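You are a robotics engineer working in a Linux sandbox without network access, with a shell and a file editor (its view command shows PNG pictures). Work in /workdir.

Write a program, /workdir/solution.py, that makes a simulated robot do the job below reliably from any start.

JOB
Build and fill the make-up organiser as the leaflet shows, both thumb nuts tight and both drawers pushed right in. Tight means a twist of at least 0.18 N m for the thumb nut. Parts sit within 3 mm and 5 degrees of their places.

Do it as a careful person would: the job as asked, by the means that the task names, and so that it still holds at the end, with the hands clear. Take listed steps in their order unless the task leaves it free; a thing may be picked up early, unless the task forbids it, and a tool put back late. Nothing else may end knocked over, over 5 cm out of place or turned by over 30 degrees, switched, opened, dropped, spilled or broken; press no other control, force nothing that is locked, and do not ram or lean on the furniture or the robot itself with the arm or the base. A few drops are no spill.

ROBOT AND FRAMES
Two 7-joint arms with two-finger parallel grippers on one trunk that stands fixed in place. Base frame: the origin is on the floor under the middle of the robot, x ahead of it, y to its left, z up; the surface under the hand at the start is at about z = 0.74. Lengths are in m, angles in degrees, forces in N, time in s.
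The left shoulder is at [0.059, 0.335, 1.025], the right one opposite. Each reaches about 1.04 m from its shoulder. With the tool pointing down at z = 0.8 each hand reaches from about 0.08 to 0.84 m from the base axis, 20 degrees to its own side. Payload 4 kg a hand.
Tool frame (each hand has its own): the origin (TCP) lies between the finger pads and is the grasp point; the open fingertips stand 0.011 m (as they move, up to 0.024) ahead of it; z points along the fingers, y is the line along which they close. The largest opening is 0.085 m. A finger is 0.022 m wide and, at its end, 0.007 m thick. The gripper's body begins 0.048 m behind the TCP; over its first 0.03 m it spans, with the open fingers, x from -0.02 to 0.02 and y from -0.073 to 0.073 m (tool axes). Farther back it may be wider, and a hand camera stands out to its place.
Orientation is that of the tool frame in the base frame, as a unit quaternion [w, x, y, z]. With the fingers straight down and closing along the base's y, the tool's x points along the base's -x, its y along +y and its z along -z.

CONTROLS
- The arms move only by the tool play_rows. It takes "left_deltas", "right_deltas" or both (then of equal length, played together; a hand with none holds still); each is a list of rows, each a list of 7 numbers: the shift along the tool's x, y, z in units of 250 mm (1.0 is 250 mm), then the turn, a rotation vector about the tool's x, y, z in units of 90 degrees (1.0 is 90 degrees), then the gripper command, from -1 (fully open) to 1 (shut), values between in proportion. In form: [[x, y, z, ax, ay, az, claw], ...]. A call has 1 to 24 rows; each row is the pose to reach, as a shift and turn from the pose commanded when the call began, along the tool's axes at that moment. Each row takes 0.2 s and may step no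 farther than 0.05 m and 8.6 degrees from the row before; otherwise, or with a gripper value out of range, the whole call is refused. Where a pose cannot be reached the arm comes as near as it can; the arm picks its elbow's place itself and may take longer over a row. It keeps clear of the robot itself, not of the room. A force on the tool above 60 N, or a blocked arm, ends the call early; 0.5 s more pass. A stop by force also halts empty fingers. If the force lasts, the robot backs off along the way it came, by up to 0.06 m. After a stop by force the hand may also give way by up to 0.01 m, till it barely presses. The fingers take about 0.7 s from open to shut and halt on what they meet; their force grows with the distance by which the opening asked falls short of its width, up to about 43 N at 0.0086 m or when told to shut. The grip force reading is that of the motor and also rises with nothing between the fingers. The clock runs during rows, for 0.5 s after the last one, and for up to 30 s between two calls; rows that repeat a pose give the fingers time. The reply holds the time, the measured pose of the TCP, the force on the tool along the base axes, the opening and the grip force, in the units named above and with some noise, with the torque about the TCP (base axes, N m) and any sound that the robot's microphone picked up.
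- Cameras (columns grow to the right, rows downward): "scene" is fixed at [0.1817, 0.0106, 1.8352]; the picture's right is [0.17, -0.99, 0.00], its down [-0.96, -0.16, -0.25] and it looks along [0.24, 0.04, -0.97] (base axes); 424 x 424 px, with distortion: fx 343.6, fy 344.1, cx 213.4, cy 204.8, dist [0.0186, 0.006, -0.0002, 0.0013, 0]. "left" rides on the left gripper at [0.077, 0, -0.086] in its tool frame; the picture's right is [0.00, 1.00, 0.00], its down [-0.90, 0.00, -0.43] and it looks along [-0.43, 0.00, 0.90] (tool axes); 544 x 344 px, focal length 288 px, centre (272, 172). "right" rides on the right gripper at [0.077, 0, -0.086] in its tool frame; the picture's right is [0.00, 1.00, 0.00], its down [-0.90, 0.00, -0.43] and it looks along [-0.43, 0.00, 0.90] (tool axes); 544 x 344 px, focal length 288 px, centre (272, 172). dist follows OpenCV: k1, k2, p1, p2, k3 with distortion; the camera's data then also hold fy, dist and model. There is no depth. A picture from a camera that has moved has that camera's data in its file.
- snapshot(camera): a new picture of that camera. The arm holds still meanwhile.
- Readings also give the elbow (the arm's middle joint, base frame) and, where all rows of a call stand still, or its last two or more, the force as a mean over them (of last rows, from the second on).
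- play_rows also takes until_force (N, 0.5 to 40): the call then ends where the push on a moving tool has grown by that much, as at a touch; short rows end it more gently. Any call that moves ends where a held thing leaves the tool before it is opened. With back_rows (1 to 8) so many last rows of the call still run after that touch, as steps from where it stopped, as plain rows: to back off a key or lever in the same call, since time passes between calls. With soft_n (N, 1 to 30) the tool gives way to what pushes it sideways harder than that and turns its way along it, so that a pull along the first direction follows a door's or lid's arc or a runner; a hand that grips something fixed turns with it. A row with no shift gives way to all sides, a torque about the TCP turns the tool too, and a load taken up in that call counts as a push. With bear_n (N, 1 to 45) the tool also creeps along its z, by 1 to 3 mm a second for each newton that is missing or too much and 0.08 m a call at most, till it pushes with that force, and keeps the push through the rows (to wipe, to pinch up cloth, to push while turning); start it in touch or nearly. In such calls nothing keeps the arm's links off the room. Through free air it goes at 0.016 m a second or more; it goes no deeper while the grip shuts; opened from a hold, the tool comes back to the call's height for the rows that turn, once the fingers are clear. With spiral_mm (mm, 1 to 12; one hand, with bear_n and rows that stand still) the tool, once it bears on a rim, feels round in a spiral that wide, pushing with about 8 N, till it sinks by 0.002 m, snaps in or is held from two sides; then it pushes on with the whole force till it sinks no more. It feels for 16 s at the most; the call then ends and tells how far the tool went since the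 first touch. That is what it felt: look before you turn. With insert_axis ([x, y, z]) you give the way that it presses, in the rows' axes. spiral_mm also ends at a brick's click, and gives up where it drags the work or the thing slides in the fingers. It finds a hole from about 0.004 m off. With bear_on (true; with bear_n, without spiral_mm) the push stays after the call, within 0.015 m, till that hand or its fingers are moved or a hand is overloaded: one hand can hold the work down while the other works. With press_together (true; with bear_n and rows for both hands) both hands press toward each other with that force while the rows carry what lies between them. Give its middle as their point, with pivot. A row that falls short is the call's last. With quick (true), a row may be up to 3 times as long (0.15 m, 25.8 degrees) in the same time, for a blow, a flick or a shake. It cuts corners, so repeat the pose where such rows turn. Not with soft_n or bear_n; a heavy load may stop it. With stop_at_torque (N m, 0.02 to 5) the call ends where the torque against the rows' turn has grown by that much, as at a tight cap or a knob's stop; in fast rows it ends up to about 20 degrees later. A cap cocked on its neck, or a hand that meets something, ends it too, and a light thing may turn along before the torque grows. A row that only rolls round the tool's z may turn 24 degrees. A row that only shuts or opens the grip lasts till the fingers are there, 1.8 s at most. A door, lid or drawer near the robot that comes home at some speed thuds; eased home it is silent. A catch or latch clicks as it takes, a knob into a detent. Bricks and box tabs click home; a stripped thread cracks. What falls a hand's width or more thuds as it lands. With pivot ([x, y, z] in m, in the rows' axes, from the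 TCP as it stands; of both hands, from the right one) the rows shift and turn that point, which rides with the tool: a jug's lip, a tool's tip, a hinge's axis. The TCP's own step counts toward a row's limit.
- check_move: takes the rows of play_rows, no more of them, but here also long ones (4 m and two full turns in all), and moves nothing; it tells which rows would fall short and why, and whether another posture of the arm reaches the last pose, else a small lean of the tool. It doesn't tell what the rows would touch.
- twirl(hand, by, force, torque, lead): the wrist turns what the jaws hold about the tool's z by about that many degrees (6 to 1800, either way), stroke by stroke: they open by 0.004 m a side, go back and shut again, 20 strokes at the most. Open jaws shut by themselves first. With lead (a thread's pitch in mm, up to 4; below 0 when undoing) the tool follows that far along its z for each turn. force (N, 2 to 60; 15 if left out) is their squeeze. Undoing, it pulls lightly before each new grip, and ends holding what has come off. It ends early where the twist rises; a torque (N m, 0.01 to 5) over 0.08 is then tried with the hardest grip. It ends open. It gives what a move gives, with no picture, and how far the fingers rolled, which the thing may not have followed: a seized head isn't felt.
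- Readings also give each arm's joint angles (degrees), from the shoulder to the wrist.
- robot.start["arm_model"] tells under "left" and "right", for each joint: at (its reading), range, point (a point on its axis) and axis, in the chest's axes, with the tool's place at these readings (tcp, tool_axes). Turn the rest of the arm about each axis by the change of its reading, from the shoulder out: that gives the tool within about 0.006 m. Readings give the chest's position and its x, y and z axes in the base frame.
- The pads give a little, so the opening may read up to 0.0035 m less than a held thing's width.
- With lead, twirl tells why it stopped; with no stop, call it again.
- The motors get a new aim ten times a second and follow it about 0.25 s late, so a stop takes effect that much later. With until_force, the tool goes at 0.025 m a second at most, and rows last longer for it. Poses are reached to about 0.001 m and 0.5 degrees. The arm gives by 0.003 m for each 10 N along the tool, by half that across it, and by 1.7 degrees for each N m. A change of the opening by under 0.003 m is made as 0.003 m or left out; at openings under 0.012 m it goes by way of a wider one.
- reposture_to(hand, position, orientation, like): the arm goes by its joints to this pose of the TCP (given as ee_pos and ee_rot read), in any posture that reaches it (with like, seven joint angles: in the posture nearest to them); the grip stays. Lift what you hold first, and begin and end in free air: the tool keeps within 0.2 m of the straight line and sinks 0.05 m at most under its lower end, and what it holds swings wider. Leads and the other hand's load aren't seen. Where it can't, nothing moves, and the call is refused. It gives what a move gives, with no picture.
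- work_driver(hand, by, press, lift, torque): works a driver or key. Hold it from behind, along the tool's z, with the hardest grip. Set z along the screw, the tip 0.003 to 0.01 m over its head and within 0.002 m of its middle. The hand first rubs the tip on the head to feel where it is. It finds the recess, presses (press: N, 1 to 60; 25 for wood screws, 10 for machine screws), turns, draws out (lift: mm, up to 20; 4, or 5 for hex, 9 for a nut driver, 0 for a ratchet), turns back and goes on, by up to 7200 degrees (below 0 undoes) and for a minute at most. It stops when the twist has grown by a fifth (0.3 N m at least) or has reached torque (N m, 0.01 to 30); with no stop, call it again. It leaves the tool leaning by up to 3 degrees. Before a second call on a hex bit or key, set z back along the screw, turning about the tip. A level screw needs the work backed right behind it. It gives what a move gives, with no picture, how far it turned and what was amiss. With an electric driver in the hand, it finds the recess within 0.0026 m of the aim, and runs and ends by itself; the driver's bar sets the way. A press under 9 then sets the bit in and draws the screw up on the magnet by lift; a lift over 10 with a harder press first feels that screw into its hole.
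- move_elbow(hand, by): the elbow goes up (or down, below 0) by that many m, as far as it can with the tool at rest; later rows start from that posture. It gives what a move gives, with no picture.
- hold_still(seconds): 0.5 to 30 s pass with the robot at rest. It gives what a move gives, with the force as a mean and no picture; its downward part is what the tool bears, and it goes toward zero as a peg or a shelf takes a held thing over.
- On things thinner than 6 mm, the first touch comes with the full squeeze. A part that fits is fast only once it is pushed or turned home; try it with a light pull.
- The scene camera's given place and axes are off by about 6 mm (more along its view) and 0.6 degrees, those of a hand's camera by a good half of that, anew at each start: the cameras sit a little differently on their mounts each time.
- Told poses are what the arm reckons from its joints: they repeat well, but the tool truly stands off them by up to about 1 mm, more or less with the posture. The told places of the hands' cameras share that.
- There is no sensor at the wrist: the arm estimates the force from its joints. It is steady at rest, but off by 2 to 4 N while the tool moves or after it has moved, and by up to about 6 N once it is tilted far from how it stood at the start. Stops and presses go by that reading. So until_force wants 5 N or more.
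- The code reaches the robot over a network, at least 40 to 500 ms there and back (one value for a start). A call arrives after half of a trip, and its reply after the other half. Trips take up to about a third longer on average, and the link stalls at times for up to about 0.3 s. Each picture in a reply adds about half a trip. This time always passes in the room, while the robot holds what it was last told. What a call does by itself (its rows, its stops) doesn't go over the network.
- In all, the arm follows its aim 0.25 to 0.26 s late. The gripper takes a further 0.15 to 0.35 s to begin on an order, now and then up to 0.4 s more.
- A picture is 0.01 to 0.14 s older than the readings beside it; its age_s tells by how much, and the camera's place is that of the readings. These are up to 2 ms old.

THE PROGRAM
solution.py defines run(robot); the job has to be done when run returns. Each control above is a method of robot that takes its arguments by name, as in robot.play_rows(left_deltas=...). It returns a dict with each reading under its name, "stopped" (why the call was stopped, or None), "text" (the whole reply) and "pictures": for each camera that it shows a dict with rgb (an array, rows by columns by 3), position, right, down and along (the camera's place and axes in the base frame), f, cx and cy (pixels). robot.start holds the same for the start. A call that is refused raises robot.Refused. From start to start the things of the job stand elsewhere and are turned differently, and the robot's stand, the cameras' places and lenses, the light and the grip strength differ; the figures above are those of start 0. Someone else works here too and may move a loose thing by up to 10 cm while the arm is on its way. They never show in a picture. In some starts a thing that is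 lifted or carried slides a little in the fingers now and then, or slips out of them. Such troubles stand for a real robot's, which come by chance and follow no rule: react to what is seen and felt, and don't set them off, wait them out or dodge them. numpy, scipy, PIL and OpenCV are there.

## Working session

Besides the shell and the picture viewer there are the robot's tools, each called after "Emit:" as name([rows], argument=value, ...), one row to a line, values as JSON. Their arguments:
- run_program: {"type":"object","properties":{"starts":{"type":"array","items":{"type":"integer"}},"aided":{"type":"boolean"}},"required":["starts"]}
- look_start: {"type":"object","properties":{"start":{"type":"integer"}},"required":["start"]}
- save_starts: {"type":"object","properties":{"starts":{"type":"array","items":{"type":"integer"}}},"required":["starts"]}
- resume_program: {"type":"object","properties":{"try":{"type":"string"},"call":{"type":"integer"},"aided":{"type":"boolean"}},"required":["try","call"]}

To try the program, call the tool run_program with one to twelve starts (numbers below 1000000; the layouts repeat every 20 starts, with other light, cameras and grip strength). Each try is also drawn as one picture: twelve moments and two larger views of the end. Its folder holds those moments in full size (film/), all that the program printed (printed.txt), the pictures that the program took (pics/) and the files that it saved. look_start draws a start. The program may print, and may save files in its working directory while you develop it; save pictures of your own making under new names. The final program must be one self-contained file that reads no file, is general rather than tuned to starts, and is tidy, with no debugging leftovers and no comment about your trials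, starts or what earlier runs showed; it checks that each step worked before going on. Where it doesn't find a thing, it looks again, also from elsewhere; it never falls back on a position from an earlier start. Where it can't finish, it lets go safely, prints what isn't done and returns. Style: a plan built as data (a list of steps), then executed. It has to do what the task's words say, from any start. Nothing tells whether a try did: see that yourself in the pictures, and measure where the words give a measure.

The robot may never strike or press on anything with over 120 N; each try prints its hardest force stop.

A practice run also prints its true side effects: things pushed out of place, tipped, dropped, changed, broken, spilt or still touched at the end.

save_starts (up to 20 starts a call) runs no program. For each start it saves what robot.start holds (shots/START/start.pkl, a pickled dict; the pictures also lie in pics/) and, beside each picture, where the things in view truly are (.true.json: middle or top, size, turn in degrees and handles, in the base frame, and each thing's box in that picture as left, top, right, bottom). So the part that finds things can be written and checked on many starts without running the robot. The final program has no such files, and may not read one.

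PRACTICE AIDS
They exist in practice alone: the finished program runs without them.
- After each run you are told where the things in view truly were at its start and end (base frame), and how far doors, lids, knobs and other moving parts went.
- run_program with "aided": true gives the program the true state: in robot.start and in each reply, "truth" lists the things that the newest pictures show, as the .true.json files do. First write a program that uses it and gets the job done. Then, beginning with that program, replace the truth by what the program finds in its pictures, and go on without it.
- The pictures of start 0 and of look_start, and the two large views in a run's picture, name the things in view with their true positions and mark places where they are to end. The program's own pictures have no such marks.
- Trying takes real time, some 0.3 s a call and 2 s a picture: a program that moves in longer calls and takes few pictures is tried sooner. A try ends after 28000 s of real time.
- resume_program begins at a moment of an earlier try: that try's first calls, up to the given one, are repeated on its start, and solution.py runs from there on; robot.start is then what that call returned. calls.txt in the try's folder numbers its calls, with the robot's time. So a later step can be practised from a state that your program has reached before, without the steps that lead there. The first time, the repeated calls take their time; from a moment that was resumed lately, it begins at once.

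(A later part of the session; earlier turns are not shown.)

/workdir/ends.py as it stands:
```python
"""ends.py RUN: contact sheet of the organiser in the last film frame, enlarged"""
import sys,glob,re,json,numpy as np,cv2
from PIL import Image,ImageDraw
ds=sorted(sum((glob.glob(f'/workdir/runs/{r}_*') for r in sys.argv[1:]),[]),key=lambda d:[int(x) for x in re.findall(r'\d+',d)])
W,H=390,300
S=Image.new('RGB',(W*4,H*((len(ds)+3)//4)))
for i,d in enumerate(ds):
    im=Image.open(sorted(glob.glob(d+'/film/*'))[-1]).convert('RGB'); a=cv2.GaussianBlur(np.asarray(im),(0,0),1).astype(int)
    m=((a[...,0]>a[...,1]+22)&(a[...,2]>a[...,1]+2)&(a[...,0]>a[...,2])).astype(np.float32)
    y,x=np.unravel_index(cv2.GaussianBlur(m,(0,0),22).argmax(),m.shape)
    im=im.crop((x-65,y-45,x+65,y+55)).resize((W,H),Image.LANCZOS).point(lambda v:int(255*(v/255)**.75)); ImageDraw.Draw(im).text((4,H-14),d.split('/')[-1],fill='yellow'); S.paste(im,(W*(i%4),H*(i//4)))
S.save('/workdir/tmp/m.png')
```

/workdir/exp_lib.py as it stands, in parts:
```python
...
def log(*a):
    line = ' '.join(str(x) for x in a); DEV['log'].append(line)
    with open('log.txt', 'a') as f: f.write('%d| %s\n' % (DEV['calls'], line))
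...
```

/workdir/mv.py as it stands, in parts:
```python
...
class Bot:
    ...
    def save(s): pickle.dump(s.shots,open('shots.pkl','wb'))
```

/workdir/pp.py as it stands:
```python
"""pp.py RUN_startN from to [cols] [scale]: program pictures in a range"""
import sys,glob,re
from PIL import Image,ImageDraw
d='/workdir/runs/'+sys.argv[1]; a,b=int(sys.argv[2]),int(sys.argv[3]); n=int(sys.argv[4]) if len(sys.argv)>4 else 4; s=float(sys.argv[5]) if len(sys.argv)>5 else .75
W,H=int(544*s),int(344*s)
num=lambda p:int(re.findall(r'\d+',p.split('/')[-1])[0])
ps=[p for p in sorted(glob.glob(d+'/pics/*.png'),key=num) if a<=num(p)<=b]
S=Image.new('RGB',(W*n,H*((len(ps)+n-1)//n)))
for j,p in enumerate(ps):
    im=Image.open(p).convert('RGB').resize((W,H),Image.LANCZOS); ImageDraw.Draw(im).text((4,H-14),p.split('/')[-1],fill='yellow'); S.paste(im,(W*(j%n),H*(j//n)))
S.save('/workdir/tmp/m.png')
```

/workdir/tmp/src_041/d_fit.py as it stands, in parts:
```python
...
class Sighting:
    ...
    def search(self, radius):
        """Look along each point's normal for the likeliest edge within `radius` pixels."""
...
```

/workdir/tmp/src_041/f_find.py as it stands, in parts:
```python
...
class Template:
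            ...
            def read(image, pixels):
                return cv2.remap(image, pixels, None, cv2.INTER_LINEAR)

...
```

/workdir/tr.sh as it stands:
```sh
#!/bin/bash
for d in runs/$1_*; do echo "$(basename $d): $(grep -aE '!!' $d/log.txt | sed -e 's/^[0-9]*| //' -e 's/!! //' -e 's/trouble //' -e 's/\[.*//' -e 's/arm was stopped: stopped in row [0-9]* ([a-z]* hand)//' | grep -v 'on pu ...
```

```bash
cd /workdir; awk '$2>415 && $2<680' runs/041_start144/calls.txt | awk '{printf "%s:%s:%s ", $1,$2,substr($4,1,4)}' | cut -c1-2500; ls runs/041_start144/pics | grep png | awk -F_ '$1>215 && $1<345' | tr '\n' ' '
```

```text
202:416.9:play 203:418.3:hold 204:418.6:snap 205:420.3:play 206:422.3:play 207:423.6:hold 208:424.0:snap 209:429.0:play 210:433.7:play 211:435.0:hold 212:435.4:snap 213:435.9:snap 214:437.7:hold 215:438.1:snap 216:438.5:snap 217:441.1:play 218:442.4:hold 219:442.8:snap 220:443.3:snap 221:447.6:play 222:451.1:play 223:452.4:hold 224:452.7:snap 225:453.2:snap 226:455.6:play 227:463.0:play 228:464.1:play 229:465.4:hold 230:465.8:snap 231:466.3:snap 232:478.3:play 233:495.8:play 234:497.6:play 235:498.9:hold 236:499.2:snap 237:499.8:snap 238:510.0:play 239:511.1:play 240:512.1:play 241:513.5:hold 242:513.8:snap 243:514.3:snap 244:524.5:play 245:541.9:play 246:543.8:play 247:545.1:hold 248:545.5:snap 249:546.0:snap 250:556.7:play 251:557.8:play 252:558.8:play 253:560.2:hold 254:560.5:snap 255:561.0:snap 256:571.2:play 257:574.6:play 258:576.5:hold 259:580.4:play 260:584.3:play 261:585.6:hold 262:585.9:snap 263:591.0:play 264:592.4:play 265:593.7:hold 266:594.1:snap 267:599.2:play 268:601.6:play 269:603.0:hold 270:603.3:snap 271:623.6:play 272:625.2:play 273:628.9:play 274:633.6:play 275:635.0:hold 276:635.3:snap 277:635.8:snap 278:644.5:play 279:645.5:play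 280:647.3:hold 281:651.0:play 282:654.5:play 283:655.8:hold 284:656.1:snap 285:661.0:play 286:662.3:hold 287:662.6:snap 288:667.7:play 289:670.1:play 290:671.5:hold 291:671.8:snap 292:677.6:play 293:679.0:hold 294:679.3:snap 
217_right.png 218_left.png 221_right.png 222_left.png 227_right.png 228_left.png 234_left.png 238_left.png 242_left.png 247_right.png 248_left.png 250_right.png 251_left.png 254_right.png 255_left.png 259_right.png 260_left.png 266_right.png 267_left.png 273_right.png 274_left.png 279_right.png 280_left.png 286_right.png 287_left.png 293_right.png 294_left.png 301_right.png 306_right.png 310_right.png 317_right.png 318_left.png 325_right.png 329_right.png 333_right.png 336_right.png 340_right.png 
```

Emit:
run_program(starts=[144,114,126,135])

```text
start 144: the program ran to its end; ended at 1719 s after 700 calls; force stops 0; side effects: none; picture: runs/042_start144/film.png
truly, at the start (base frame, m): organiser base middle [0.469, 0.204, 0.777], turned -83.0 degrees; stepped wall panel middle [0.561, 0.555, 0.789], turned -77.0 degrees; stepped wall panel middle [0.571, 0.514, 0.789], turned -77.0 degrees; stepped wall panel middle [0.58, 0.473, 0.789], turned -77.0 degrees; stepped wall panel middle [0.59, 0.433, 0.789], turned -77.0 degrees; slotted divider middle [0.436, -0.046, 0.785], turned -175.0 degrees; mirror panel middle [0.439, -0.09, 0.837], turned -175.0 degrees; deck board middle [0.298, 0.187, 0.753], turned -88.0 degrees; small drawer middle [0.319, 0.444, 0.759], turned -85.0 degrees; brush cup middle [0.454, -0.241, 0.789], turned -32.0 degrees; small drawer middle [0.337, 0.66, 0.759], turned 44.0 degrees; brush cup middle [0.576, -0.218, 0.789], turned -165.0 degrees; lipstick middle [0.231, -0.169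, 0.781], turned -114.0 degrees; lipstick middle [0.376, -0.182, 0.781], turned -93.0 degrees; lipstick middle [0.329, -0.232, 0.781], turned -52.0 degrees; thumb nut middle [0.43, -0.149, 0.746], turned 4.0 degrees
truly, at the end (base frame, m): organiser base middle [0.469, 0.204, 0.777], turned -83.0 degrees; stepped wall panel middle [0.455, 0.332, 0.79], turned -83.0 degrees; stepped wall panel middle [0.465, 0.247, 0.79], turned -83.0 degrees; stepped wall panel middle [0.475, 0.161, 0.79], turned -83.0 degrees; stepped wall panel middle [0.486, 0.076, 0.79], turned -83.0 degrees; slotted divider middle [0.477, 0.205, 0.794], turned -83.0 degrees; mirror panel middle [0.521, 0.21, 0.845], turned -83.0 degrees; deck board middle [0.438, 0.2, 0.799], turned -83.0 degrees; small drawer middle [0.449, 0.114, 0.775], turned -83.0 degrees; brush cup middle [0.489, 0.294, 0.805], turned -83.0 degrees; small drawer middle [0.428, 0.285, 0.775], turned -83.0 degrees; brush cup middle [0.51, 0.122, 0.805], turned -83.0 degrees; lipstick middle [0.435, 0.227, 0.789], turned -83.0 degrees; lipstick middle [0.438, 0.2, 0.789], turned -83.0 degrees; lipstick middle [0.442, 0.174, 0.789], turned 7.0 degrees; thumb nut middle [0.42, 0.351, 0.808], turned 47.0 degrees

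start 114: the program ran to its end; ended at 1730 s after 807 calls; force stops 0; side effects: none; picture: runs/042_start114/film.png
truly, at the start (base frame, m): organiser base middle [0.582, 0.089, 0.777], turned -89.0 degrees; stepped wall panel middle [0.642, 0.489, 0.789], turned -106.0 degrees; stepped wall panel middle [0.63, 0.448, 0.789], turned -106.0 degrees; stepped wall panel middle [0.619, 0.408, 0.789], turned -106.0 degrees; stepped wall panel middle [0.607, 0.368, 0.789], turned -106.0 degrees; slotted divider middle [0.557, -0.14, 0.785], turned 176.0 degrees; mirror panel middle [0.554, -0.184, 0.837], turned 176.0 degrees; deck board middle [0.413, 0.083, 0.753], turned -87.0 degrees; small drawer middle [0.464, 0.391, 0.759], turned 22.0 degrees; brush cup middle [0.544, -0.349, 0.789], turned 72.0 degrees; small drawer middle [0.417, 0.523, 0.759], turned 46.0 degrees; brush cup middle [0.827, -0.123, 0.789], turned 19.0 degrees; lipstick middle [0.452, -0.261, 0.781], turned -113.0 degrees; lipstick middle [0.577, -0.254, 0.781], turned -118.0 degrees; lipstick middle [0.621, -0.354, 0.781], turned -83.0 degrees; thumb nut middle [0.623, -0.257, 0.746], turned 125.0 degrees
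truly, at the end (base frame, m): organiser base middle [0.582, 0.089, 0.777], turned -89.0 degrees; stepped wall panel middle [0.58, 0.218, 0.79], turned -89.0 degrees; stepped wall panel middle [0.582, 0.132, 0.79], turned -89.0 degrees; stepped wall panel middle [0.584, 0.046, 0.79], turned -89.0 degrees; stepped wall panel middle [0.586, -0.04, 0.79], turned -89.0 degrees; slotted divider middle [0.59, 0.089, 0.793], turned 91.0 degrees; mirror panel middle [0.634, 0.09, 0.845], turned -89.0 degrees; deck board middle [0.551, 0.088, 0.799], turned -89.0 degrees; small drawer middle [0.553, 0.002, 0.775], turned -89.0 degrees; brush cup middle [0.61, 0.176, 0.805], turned 91.0 degrees; small drawer middle [0.549, 0.174, 0.775], turned -89.0 degrees; brush cup middle [0.614, 0.003, 0.805], turned 91.0 degrees; lipstick middle [0.55, 0.115, 0.789], turned -89.0 degrees; lipstick middle [0.551, 0.088, 0.789], turned -89.0 degrees; lipstick middle [0.551, 0.061, 0.789], turned 1.0 degrees; thumb nut middle [0.547, 0.24, 0.808], turned 72.0 degrees

start 126: the program ran to its end; ended at 1766 s after 801 calls; force stops 0; side effects: none; picture: runs/042_start126/film.png
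truly, at the start (base frame, m): organiser base middle [0.686, 0.127, 0.777], turned -82.0 degrees; stepped wall panel middle [0.652, 0.489, 0.789], turned -99.0 degrees; stepped wall panel middle [0.646, 0.447, 0.789], turned -99.0 degrees; stepped wall panel middle [0.639, 0.406, 0.789], turned -99.0 degrees; stepped wall panel middle [0.632, 0.365, 0.789], turned -99.0 degrees; slotted divider middle [0.644, -0.104, 0.785], turned 173.0 degrees; mirror panel middle [0.639, -0.147, 0.837], turned 173.0 degrees; deck board middle [0.516, 0.115, 0.753], turned -97.0 degrees; small drawer middle [0.51, 0.447, 0.759], turned -15.0 degrees; brush cup middle [0.505, -0.418, 0.789], turned -24.0 degrees; small drawer middle [0.59, 0.606, 0.759], turned -150.0 degrees; brush cup middle [0.771, -0.318, 0.789], turned -121.0 degrees; lipstick middle [0.513, -0.288, 0.781], turned -70.0 degrees; lipstick middle [0.591, -0.213, 0.781], turned -104.0 degrees; lipstick middle [0.613, -0.296, 0.781], turned -68.0 degrees; thumb nut middle [0.662, -0.23, 0.746], turned 114.0 degrees
truly, at the end (base frame, m): organiser base middle [0.686, 0.127, 0.777], turned -82.0 degrees; stepped wall panel middle [0.669, 0.255, 0.79], turned -82.0 degrees; stepped wall panel middle [0.681, 0.17, 0.79], turned -82.0 degrees; stepped wall panel middle [0.693, 0.085, 0.79], turned -82.0 degrees; stepped wall panel middle [0.705, 0.0, 0.79], turned -82.0 degrees; slotted divider middle [0.694, 0.128, 0.794], turned 98.0 degrees; mirror panel middle [0.737, 0.134, 0.845], turned -82.0 degrees; deck board middle [0.655, 0.123, 0.799], turned -82.0 degrees; small drawer middle [0.667, 0.039, 0.775], turned -82.0 degrees; brush cup middle [0.704, 0.216, 0.805], turned -82.0 degrees; small drawer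 middle [0.644, 0.208, 0.775], turned -82.0 degrees; brush cup middle [0.728, 0.047, 0.805], turned -83.0 degrees; lipstick middle [0.651, 0.149, 0.789], turned 8.0 degrees; lipstick middle [0.655, 0.123, 0.789], turned -81.0 degrees; lipstick middle [0.659, 0.096, 0.789], turned 8.0 degrees; thumb nut middle [0.676, -0.028, 0.808], turned 106.0 degrees

start 135: the program ran to its end; ended at 1871 s after 755 calls; force stops 0; side effects: none; picture: runs/042_start135/film.png
truly, at the start (base frame, m): organiser base middle [0.668, -0.038, 0.777], turned 85.0 degrees; stepped wall panel middle [0.701, 0.334, 0.789], turned -65.0 degrees; stepped wall panel middle [0.718, 0.296, 0.789], turned -65.0 degrees; stepped wall panel middle [0.736, 0.258, 0.789], turned -65.0 degrees; stepped wall panel middle [0.754, 0.22, 0.789], turned -65.0 degrees; slotted divider middle [0.601, -0.259, 0.785], turned -180.0 degrees; mirror panel middle [0.602, -0.303, 0.837], turned -180.0 degrees; deck board middle [0.451, -0.035, 0.753], turned -83.0 degrees; small drawer middle [0.531, 0.284, 0.759], turned -103.0 degrees; brush cup middle [0.561, -0.514, 0.789], turned 20.0 degrees; small drawer middle [0.474, 0.433, 0.759], turned -76.0 degrees; brush cup middle [0.837, -0.503, 0.789], turned 110.0 degrees; lipstick middle [0.433, -0.39, 0.781], turned -53.0 degrees; lipstick middle [0.503, -0.369, 0.781], turned -83.0 degrees; lipstick middle [0.464, -0.337, 0.781], turned -66.0 degrees; thumb nut middle [0.591, -0.386, 0.746], turned -24.0 degrees
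truly, at the end (base frame, m): organiser base middle [0.668, -0.037, 0.777], turned 85.0 degrees; stepped wall panel middle [0.664, -0.08, 0.79], turned 85.0 degrees; stepped wall panel middle [0.67, 0.006, 0.79], turned 85.0 degrees; stepped wall panel middle [0.677, 0.091, 0.79], turned 85.0 degrees; stepped wall panel middle [0.657, -0.166, 0.79], turned 86.0 degrees; slotted divider middle [0.66, -0.036, 0.793], turned 86.0 degrees; mirror panel middle [0.616, -0.033, 0.845], turned 86.0 degrees; deck board middle [0.699, -0.039, 0.799], turned -95.0 degrees; small drawer middle [0.706, 0.046, 0.775], turned 85.0 degrees; brush cup middle [0.632, -0.121, 0.805], turned 86.0 degrees; brush cup middle [0.644, 0.05, 0.805], turned 86.0 degrees; lipstick middle [0.697, -0.067, 0.789], turned -5.0 degrees; lipstick middle [0.699, -0.04, 0.789], turned -95.0 degrees; lipstick middle [0.701, -0.013, 0.789], turned -95.0 degrees; thumb nut middle [0.687, -0.191, 0.808], turned -28.0 degrees; thumb nut middle [0.711, 0.112, 0.808], turned -111.0 degrees
```

```bash
cd /workdir; ./tr.sh 042; python pp.py 041_start144 247 294 4 0.78
```

```text
042_start114: 2 the left : the held thing left the tool; the comma|the right : the held thing left the tool; the comm|
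042_start126: the left : the held thing left the tool; the comma|
042_start135: 
042_start144: the left : the held thing left the tool; the comma|
```

View /workdir/tmp/m.png

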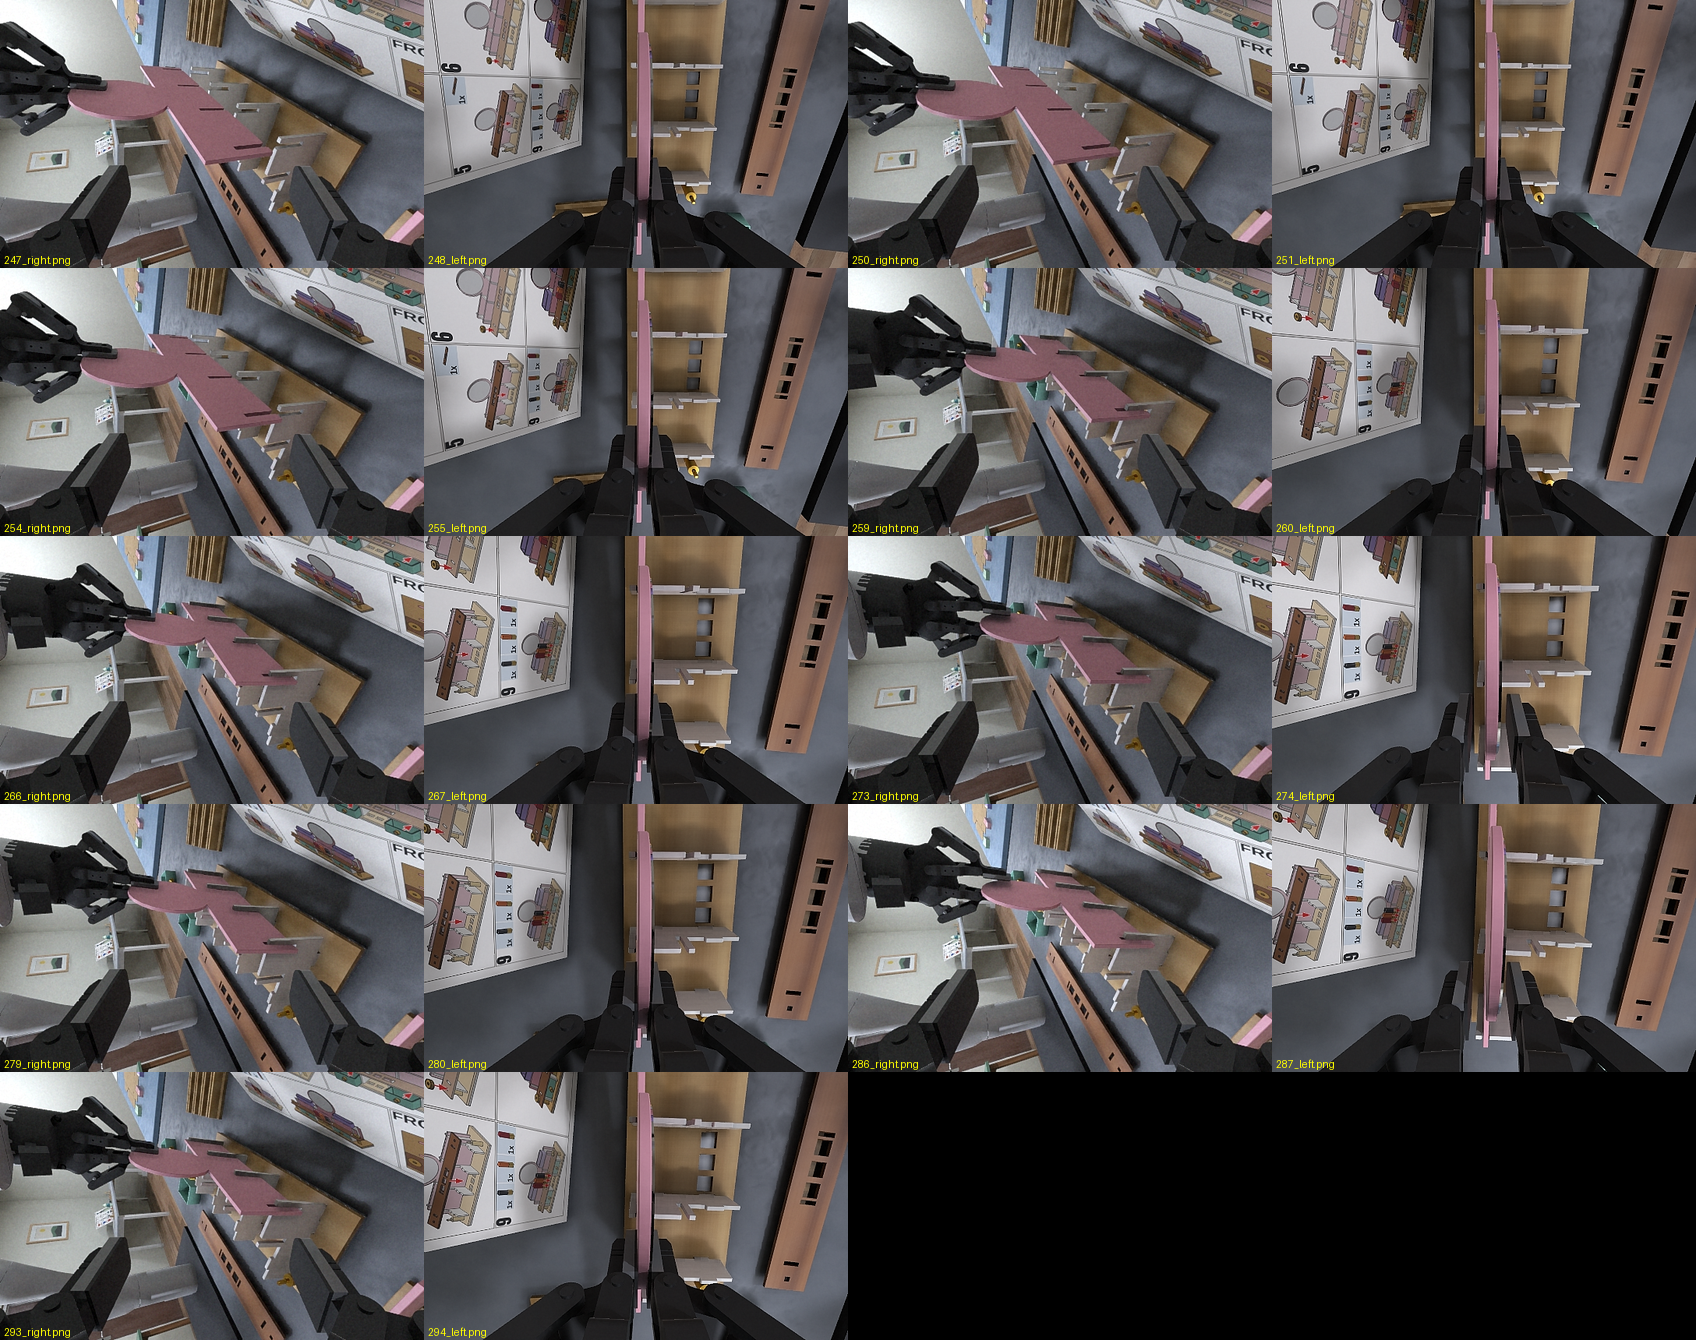

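```bash
cd /workdir; python - <<'EOF'
from PIL import Image
d='runs/041_start144/pics/'
S=Image.new('RGB',(1680,1120))
for i,n in enumerate((247,254,259,266,273,293)):
    im=Image.open(d+f'{n}_right.png').convert('RGB').crop((290,90,450,250)).resize((560,560),Image.BICUBIC).rotate(-90); S.paste(im,(560*(i%3),560*(i//3)))
S.save('tmp/m.png')
EOF
ls runs/041_start144/pics | head -5; cat runs/041_start144/pics/247_right.json | tr -d ' \n' | cut -c1-500
```

```text
000_left.json
000_left.png
000_right.json
000_right.png
000_scene.json
{"position":[0.6695,-0.0454,1.0055],"right":[0.2318,-0.4058,-0.8841],"down":[-0.7954,-0.6024,0.068],"along":[-0.5602,0.6874,-0.4624],"f":288.3,"cx":272.0,"cy":172.0,"age_s":0.086}
```

View /workdir/tmp/m.png

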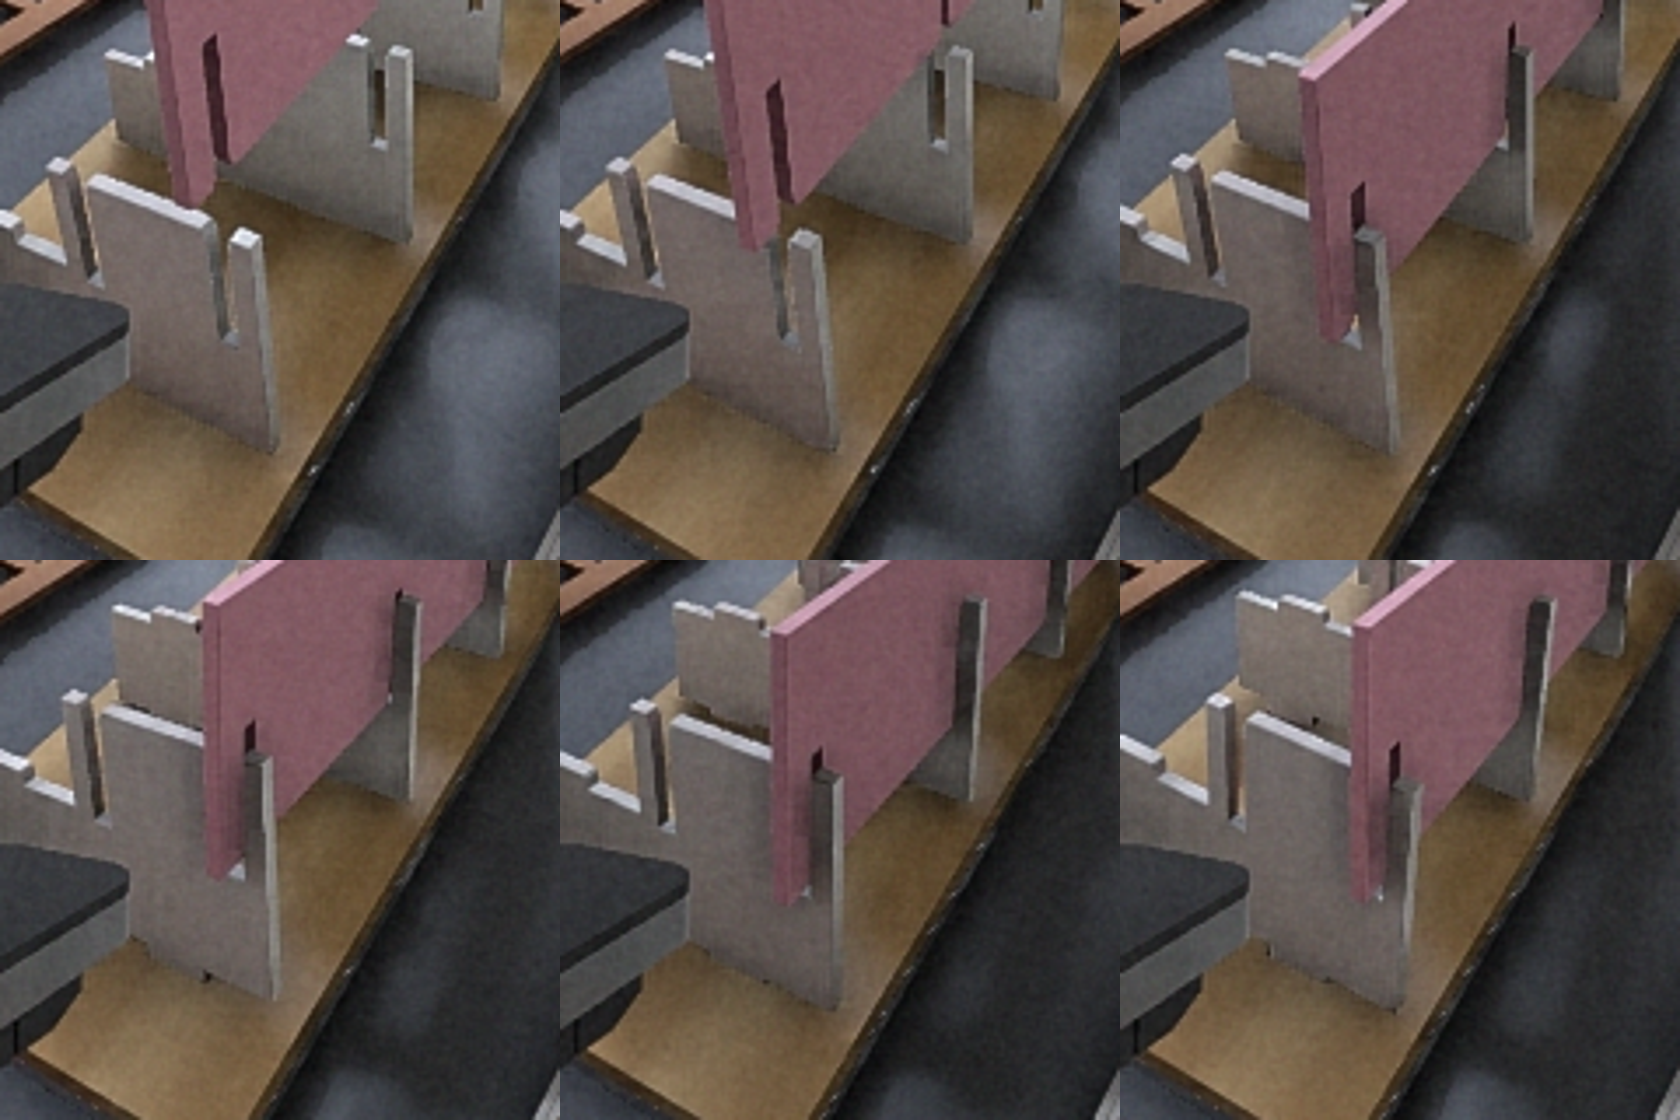

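```bash
cd /workdir; cat > t111.py <<'EOF'
import glob,re,collections
n=collections.Counter()
for d in sorted(glob.glob('/workdir/runs/02[5-9]_*')+glob.glob('/workdir/runs/0[34][0-9]_*')):
    try: L=open(d+'/log.txt').read().split('\n')
    except: continue
    if not any('found base' in l for l in L): continue
    cur=None
    for l in L:
        m=re.search(r'checkpoint held (mirror|divider|wall)',l)
        if m: cur=[m.group(1),l.split('|')[0]]; continue
        if cur is None: continue
        if 'advance' in l and 'stopped' in l:
            v=re.findall(r'\[(.*?)\]',l); cur.append('A'+' '.join('%.1f'%float(x) for x in v[1].split()))
        if '  spiral' in l:
            v=re.findall(r'\[(.*?)\]',l); cur.append('S'+' '.join('%.1f'%float(x) for x in v[0].split()))
        if 'settles' in l: cur.append(l.split()[-1])
        if 'let go' in l or '!! trouble' in l:
            sp=sum(c[0]=='S' for c in cur); n[cur[0],min(sp,3)]+=1
            if sp and cur[0]!='wall': print(d[14:],' | '.join(cur)[:330], 'T' if 'trouble' in l else '')
            cur=None
print(sorted(n.items()))
EOF
python t111.py
```

```text
026_start63 mirror | 205 | A-0.5 0.2 34.4 -0.1 0.3 0.1 | S-1.1 -0.0 -0.3 0.2 0.1 -0.6 
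026_start67 mirror | 207 | A-0.0 0.8 51.7 0.2 -0.1 0.1 | S0.3 -0.2 37.6 -0.3 -0.3 -0.3 | A6.3 0.9 39.4 0.2 -1.3 0.6 | S6.2 1.7 38.8 -0.2 -1.4 1.1 | A0.1 -0.3 37.4 -0.1 -0.0 0.2 | S6.8 0.4 1.0 0.2 -2.5 0.5 
028_start17 divider | 243 | A-0.5 0.7 2.6 0.3 0.5 -0.0 | S0.8 1.6 1.6 0.3 0.4 -0.5 
032_start102 mirror | 211 | A-0.3 -0.4 4.4 -0.0 0.1 -0.2 | S-1.4 -0.6 4.3 0.1 0.3 0.4 | True 
032_start103 divider | 245 | A-0.9 -0.4 3.3 -0.1 0.2 -0.1 | S-0.6 -0.8 3.4 0.3 0.4 0.6 | True 
032_start91 divider | 250 | A-0.5 0.9 33.6 0.3 0.3 -0.2 | S-2.6 0.4 -5.7 -0.3 -0.6 -0.3 
040_start120 divider | 243 | A0.3 0.2 60.0 0.1 -0.1 0.0 | S0.4 -0.4 -0.4 0.4 -0.3 0.1 
040_start92 mirror | 206 | A-2.2 0.2 36.9 0.2 0.4 0.4 | S0.2 0.3 -0.7 -0.0 -0.6 0.1 
040_start97 divider | 243 | A-0.8 0.6 39.8 0.2 0.3 0.0 | S-2.0 -1.4 -0.2 -0.3 0.7 1.3 
[(('divider', 0), 84), (('divider', 1), 5), (('mirror', 0), 93), (('mirror', 1), 3), (('mirror', 3), 1), (('wall', 0), 346), (('wall', 1), 18)]
```

```bash
cd /workdir; ls runs/041_start144/pics | grep png | awk -F_ '$1>=440 && $1<640' | tr '\n' ' ' | sed 's/.png//g; s/_right/r/g; s/_left/l/g'; python pp.py 041_start144 470 560 5 0.62
```

```text
440l 445l 450l 454l 462l 466l 469l 472l 476l 481l 485l 493l 497l 501l 504l 508l 512l 517l 524l 528l 531l 534l 538l 542l 547l 554l 558l 562l 565l 569l 573l 578l 585l 589l 593l 596l 600l 604l 608l 616l 620l 623l 626l 631l 638l 
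```

View /workdir/tmp/m.png

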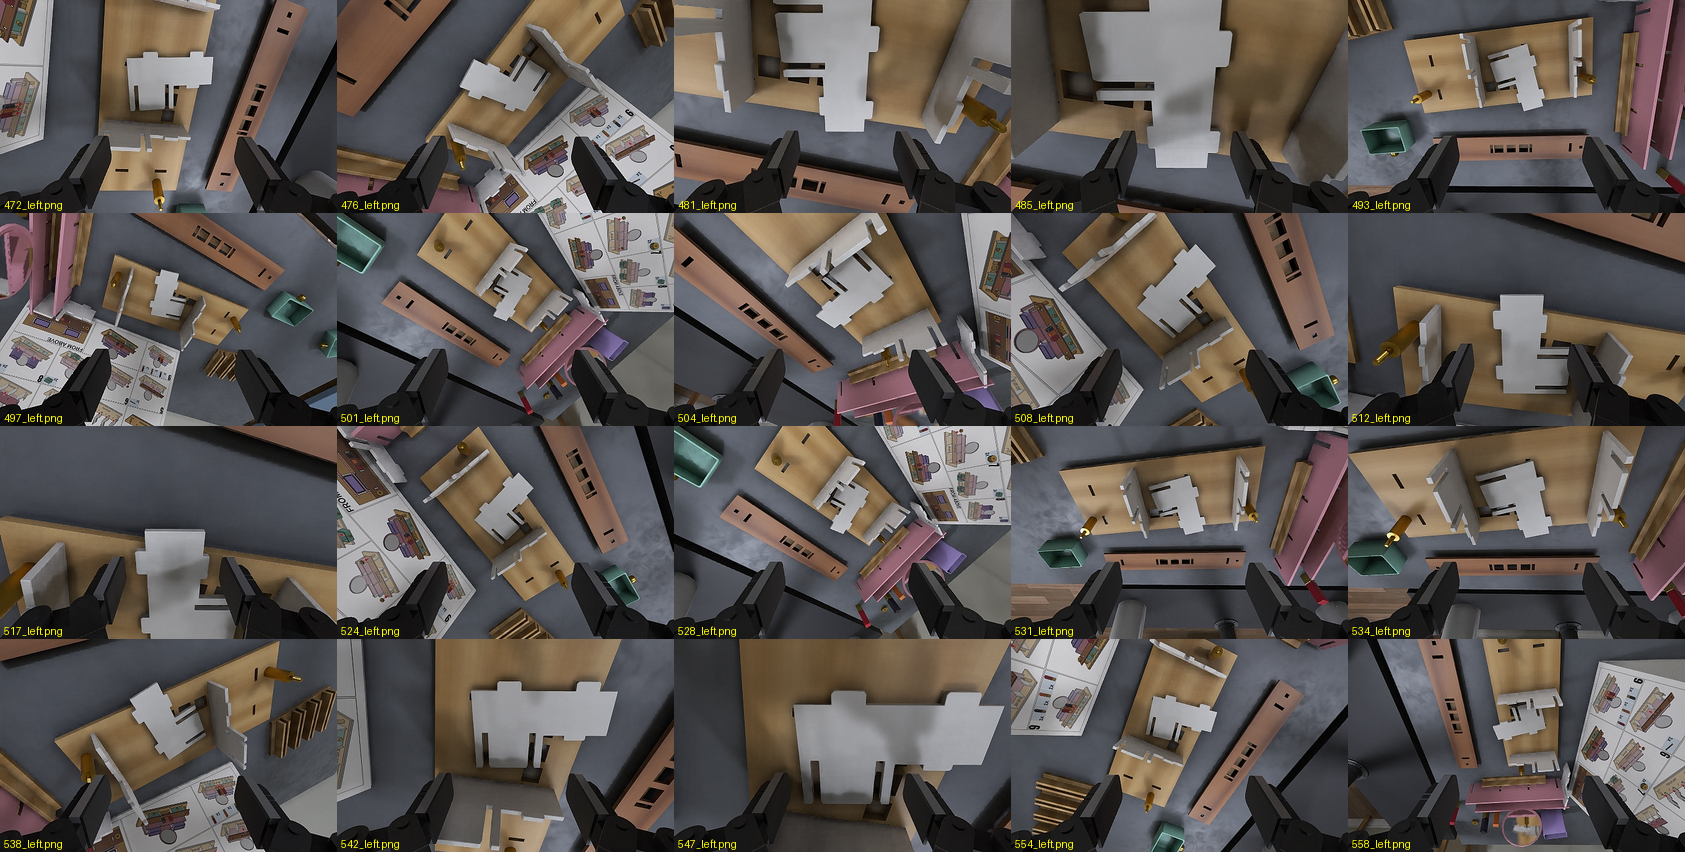

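```bash
cd /workdir && cp tmp/final_041.py solution.py && wc -l solution.py && ls && diff -rq src tmp/src_041; python ends.py 041
```

```text
2863 solution.py
__pycache__
dev_kin.py
devlib.py
dry.py
dump.py
e1.py
e2.py
e3.py
ed.py
ends.py
ends2.py
ev.sh
exp_lib.py
exp_main.py
lg.sh
lint.py
mk.py
mkdrop.py
mont.py
mv.py
mv2.py
off.py
pics
pp.py
rect.py
runs
shots
solution.py
src
start0
summ.py
t1.py
t10.py
t100.py
t101.py
t102.py
t103.py
t104.py
t105.py
t106.py
t107.py
t108.py
t109.py
t11.py
t110.py
t111.py
t12.py
t13.py
t14.py
t15.py
t16.py
t17.py
t18.py
t19.py
t2.py
t20.py
t21.py
t22.py
t23.py
t24.py
t25.py
t26.py
t27.py
t28.py
t29.py
t3.py
t30.py
t31.py
t32.py
t33.py
t34.py
t35.py
t36.py
t37.py
t38.py
t39.py
t4.py
t40.py
t41.py
t42.py
t43.py
t44.py
t45.py
t46.py
t47.py
t48.py
t49.py
t5.py
t50.py
t51.py
t52.py
t53.py
t54.py
t55.py
t56.py
t57.py
t58.py
t59.py
t6.py
t60.py
t61.py
t62.py
t63.py
t64.py
t65.py
t66.py
t67.py
t68.py
t69.py
t7.py
t70.py
t71.py
t72.py
t73.py
t74.py
t75.py
t76.py
t77.py
t78.py
t8.py
t80.py
t81.py
t82.py
t83.py
t84.py
t85.py
t9.py
t90.py
t91.py
t92.py
t93.py
t94.py
t95.py
t96.py
t97.py
t98.py
t99.py
tmp
tr.sh
vw.py
x1.py
x2.py
x3.py
x4.py
x5.py
x6.py
x7.py
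x8.py
x9.py
```

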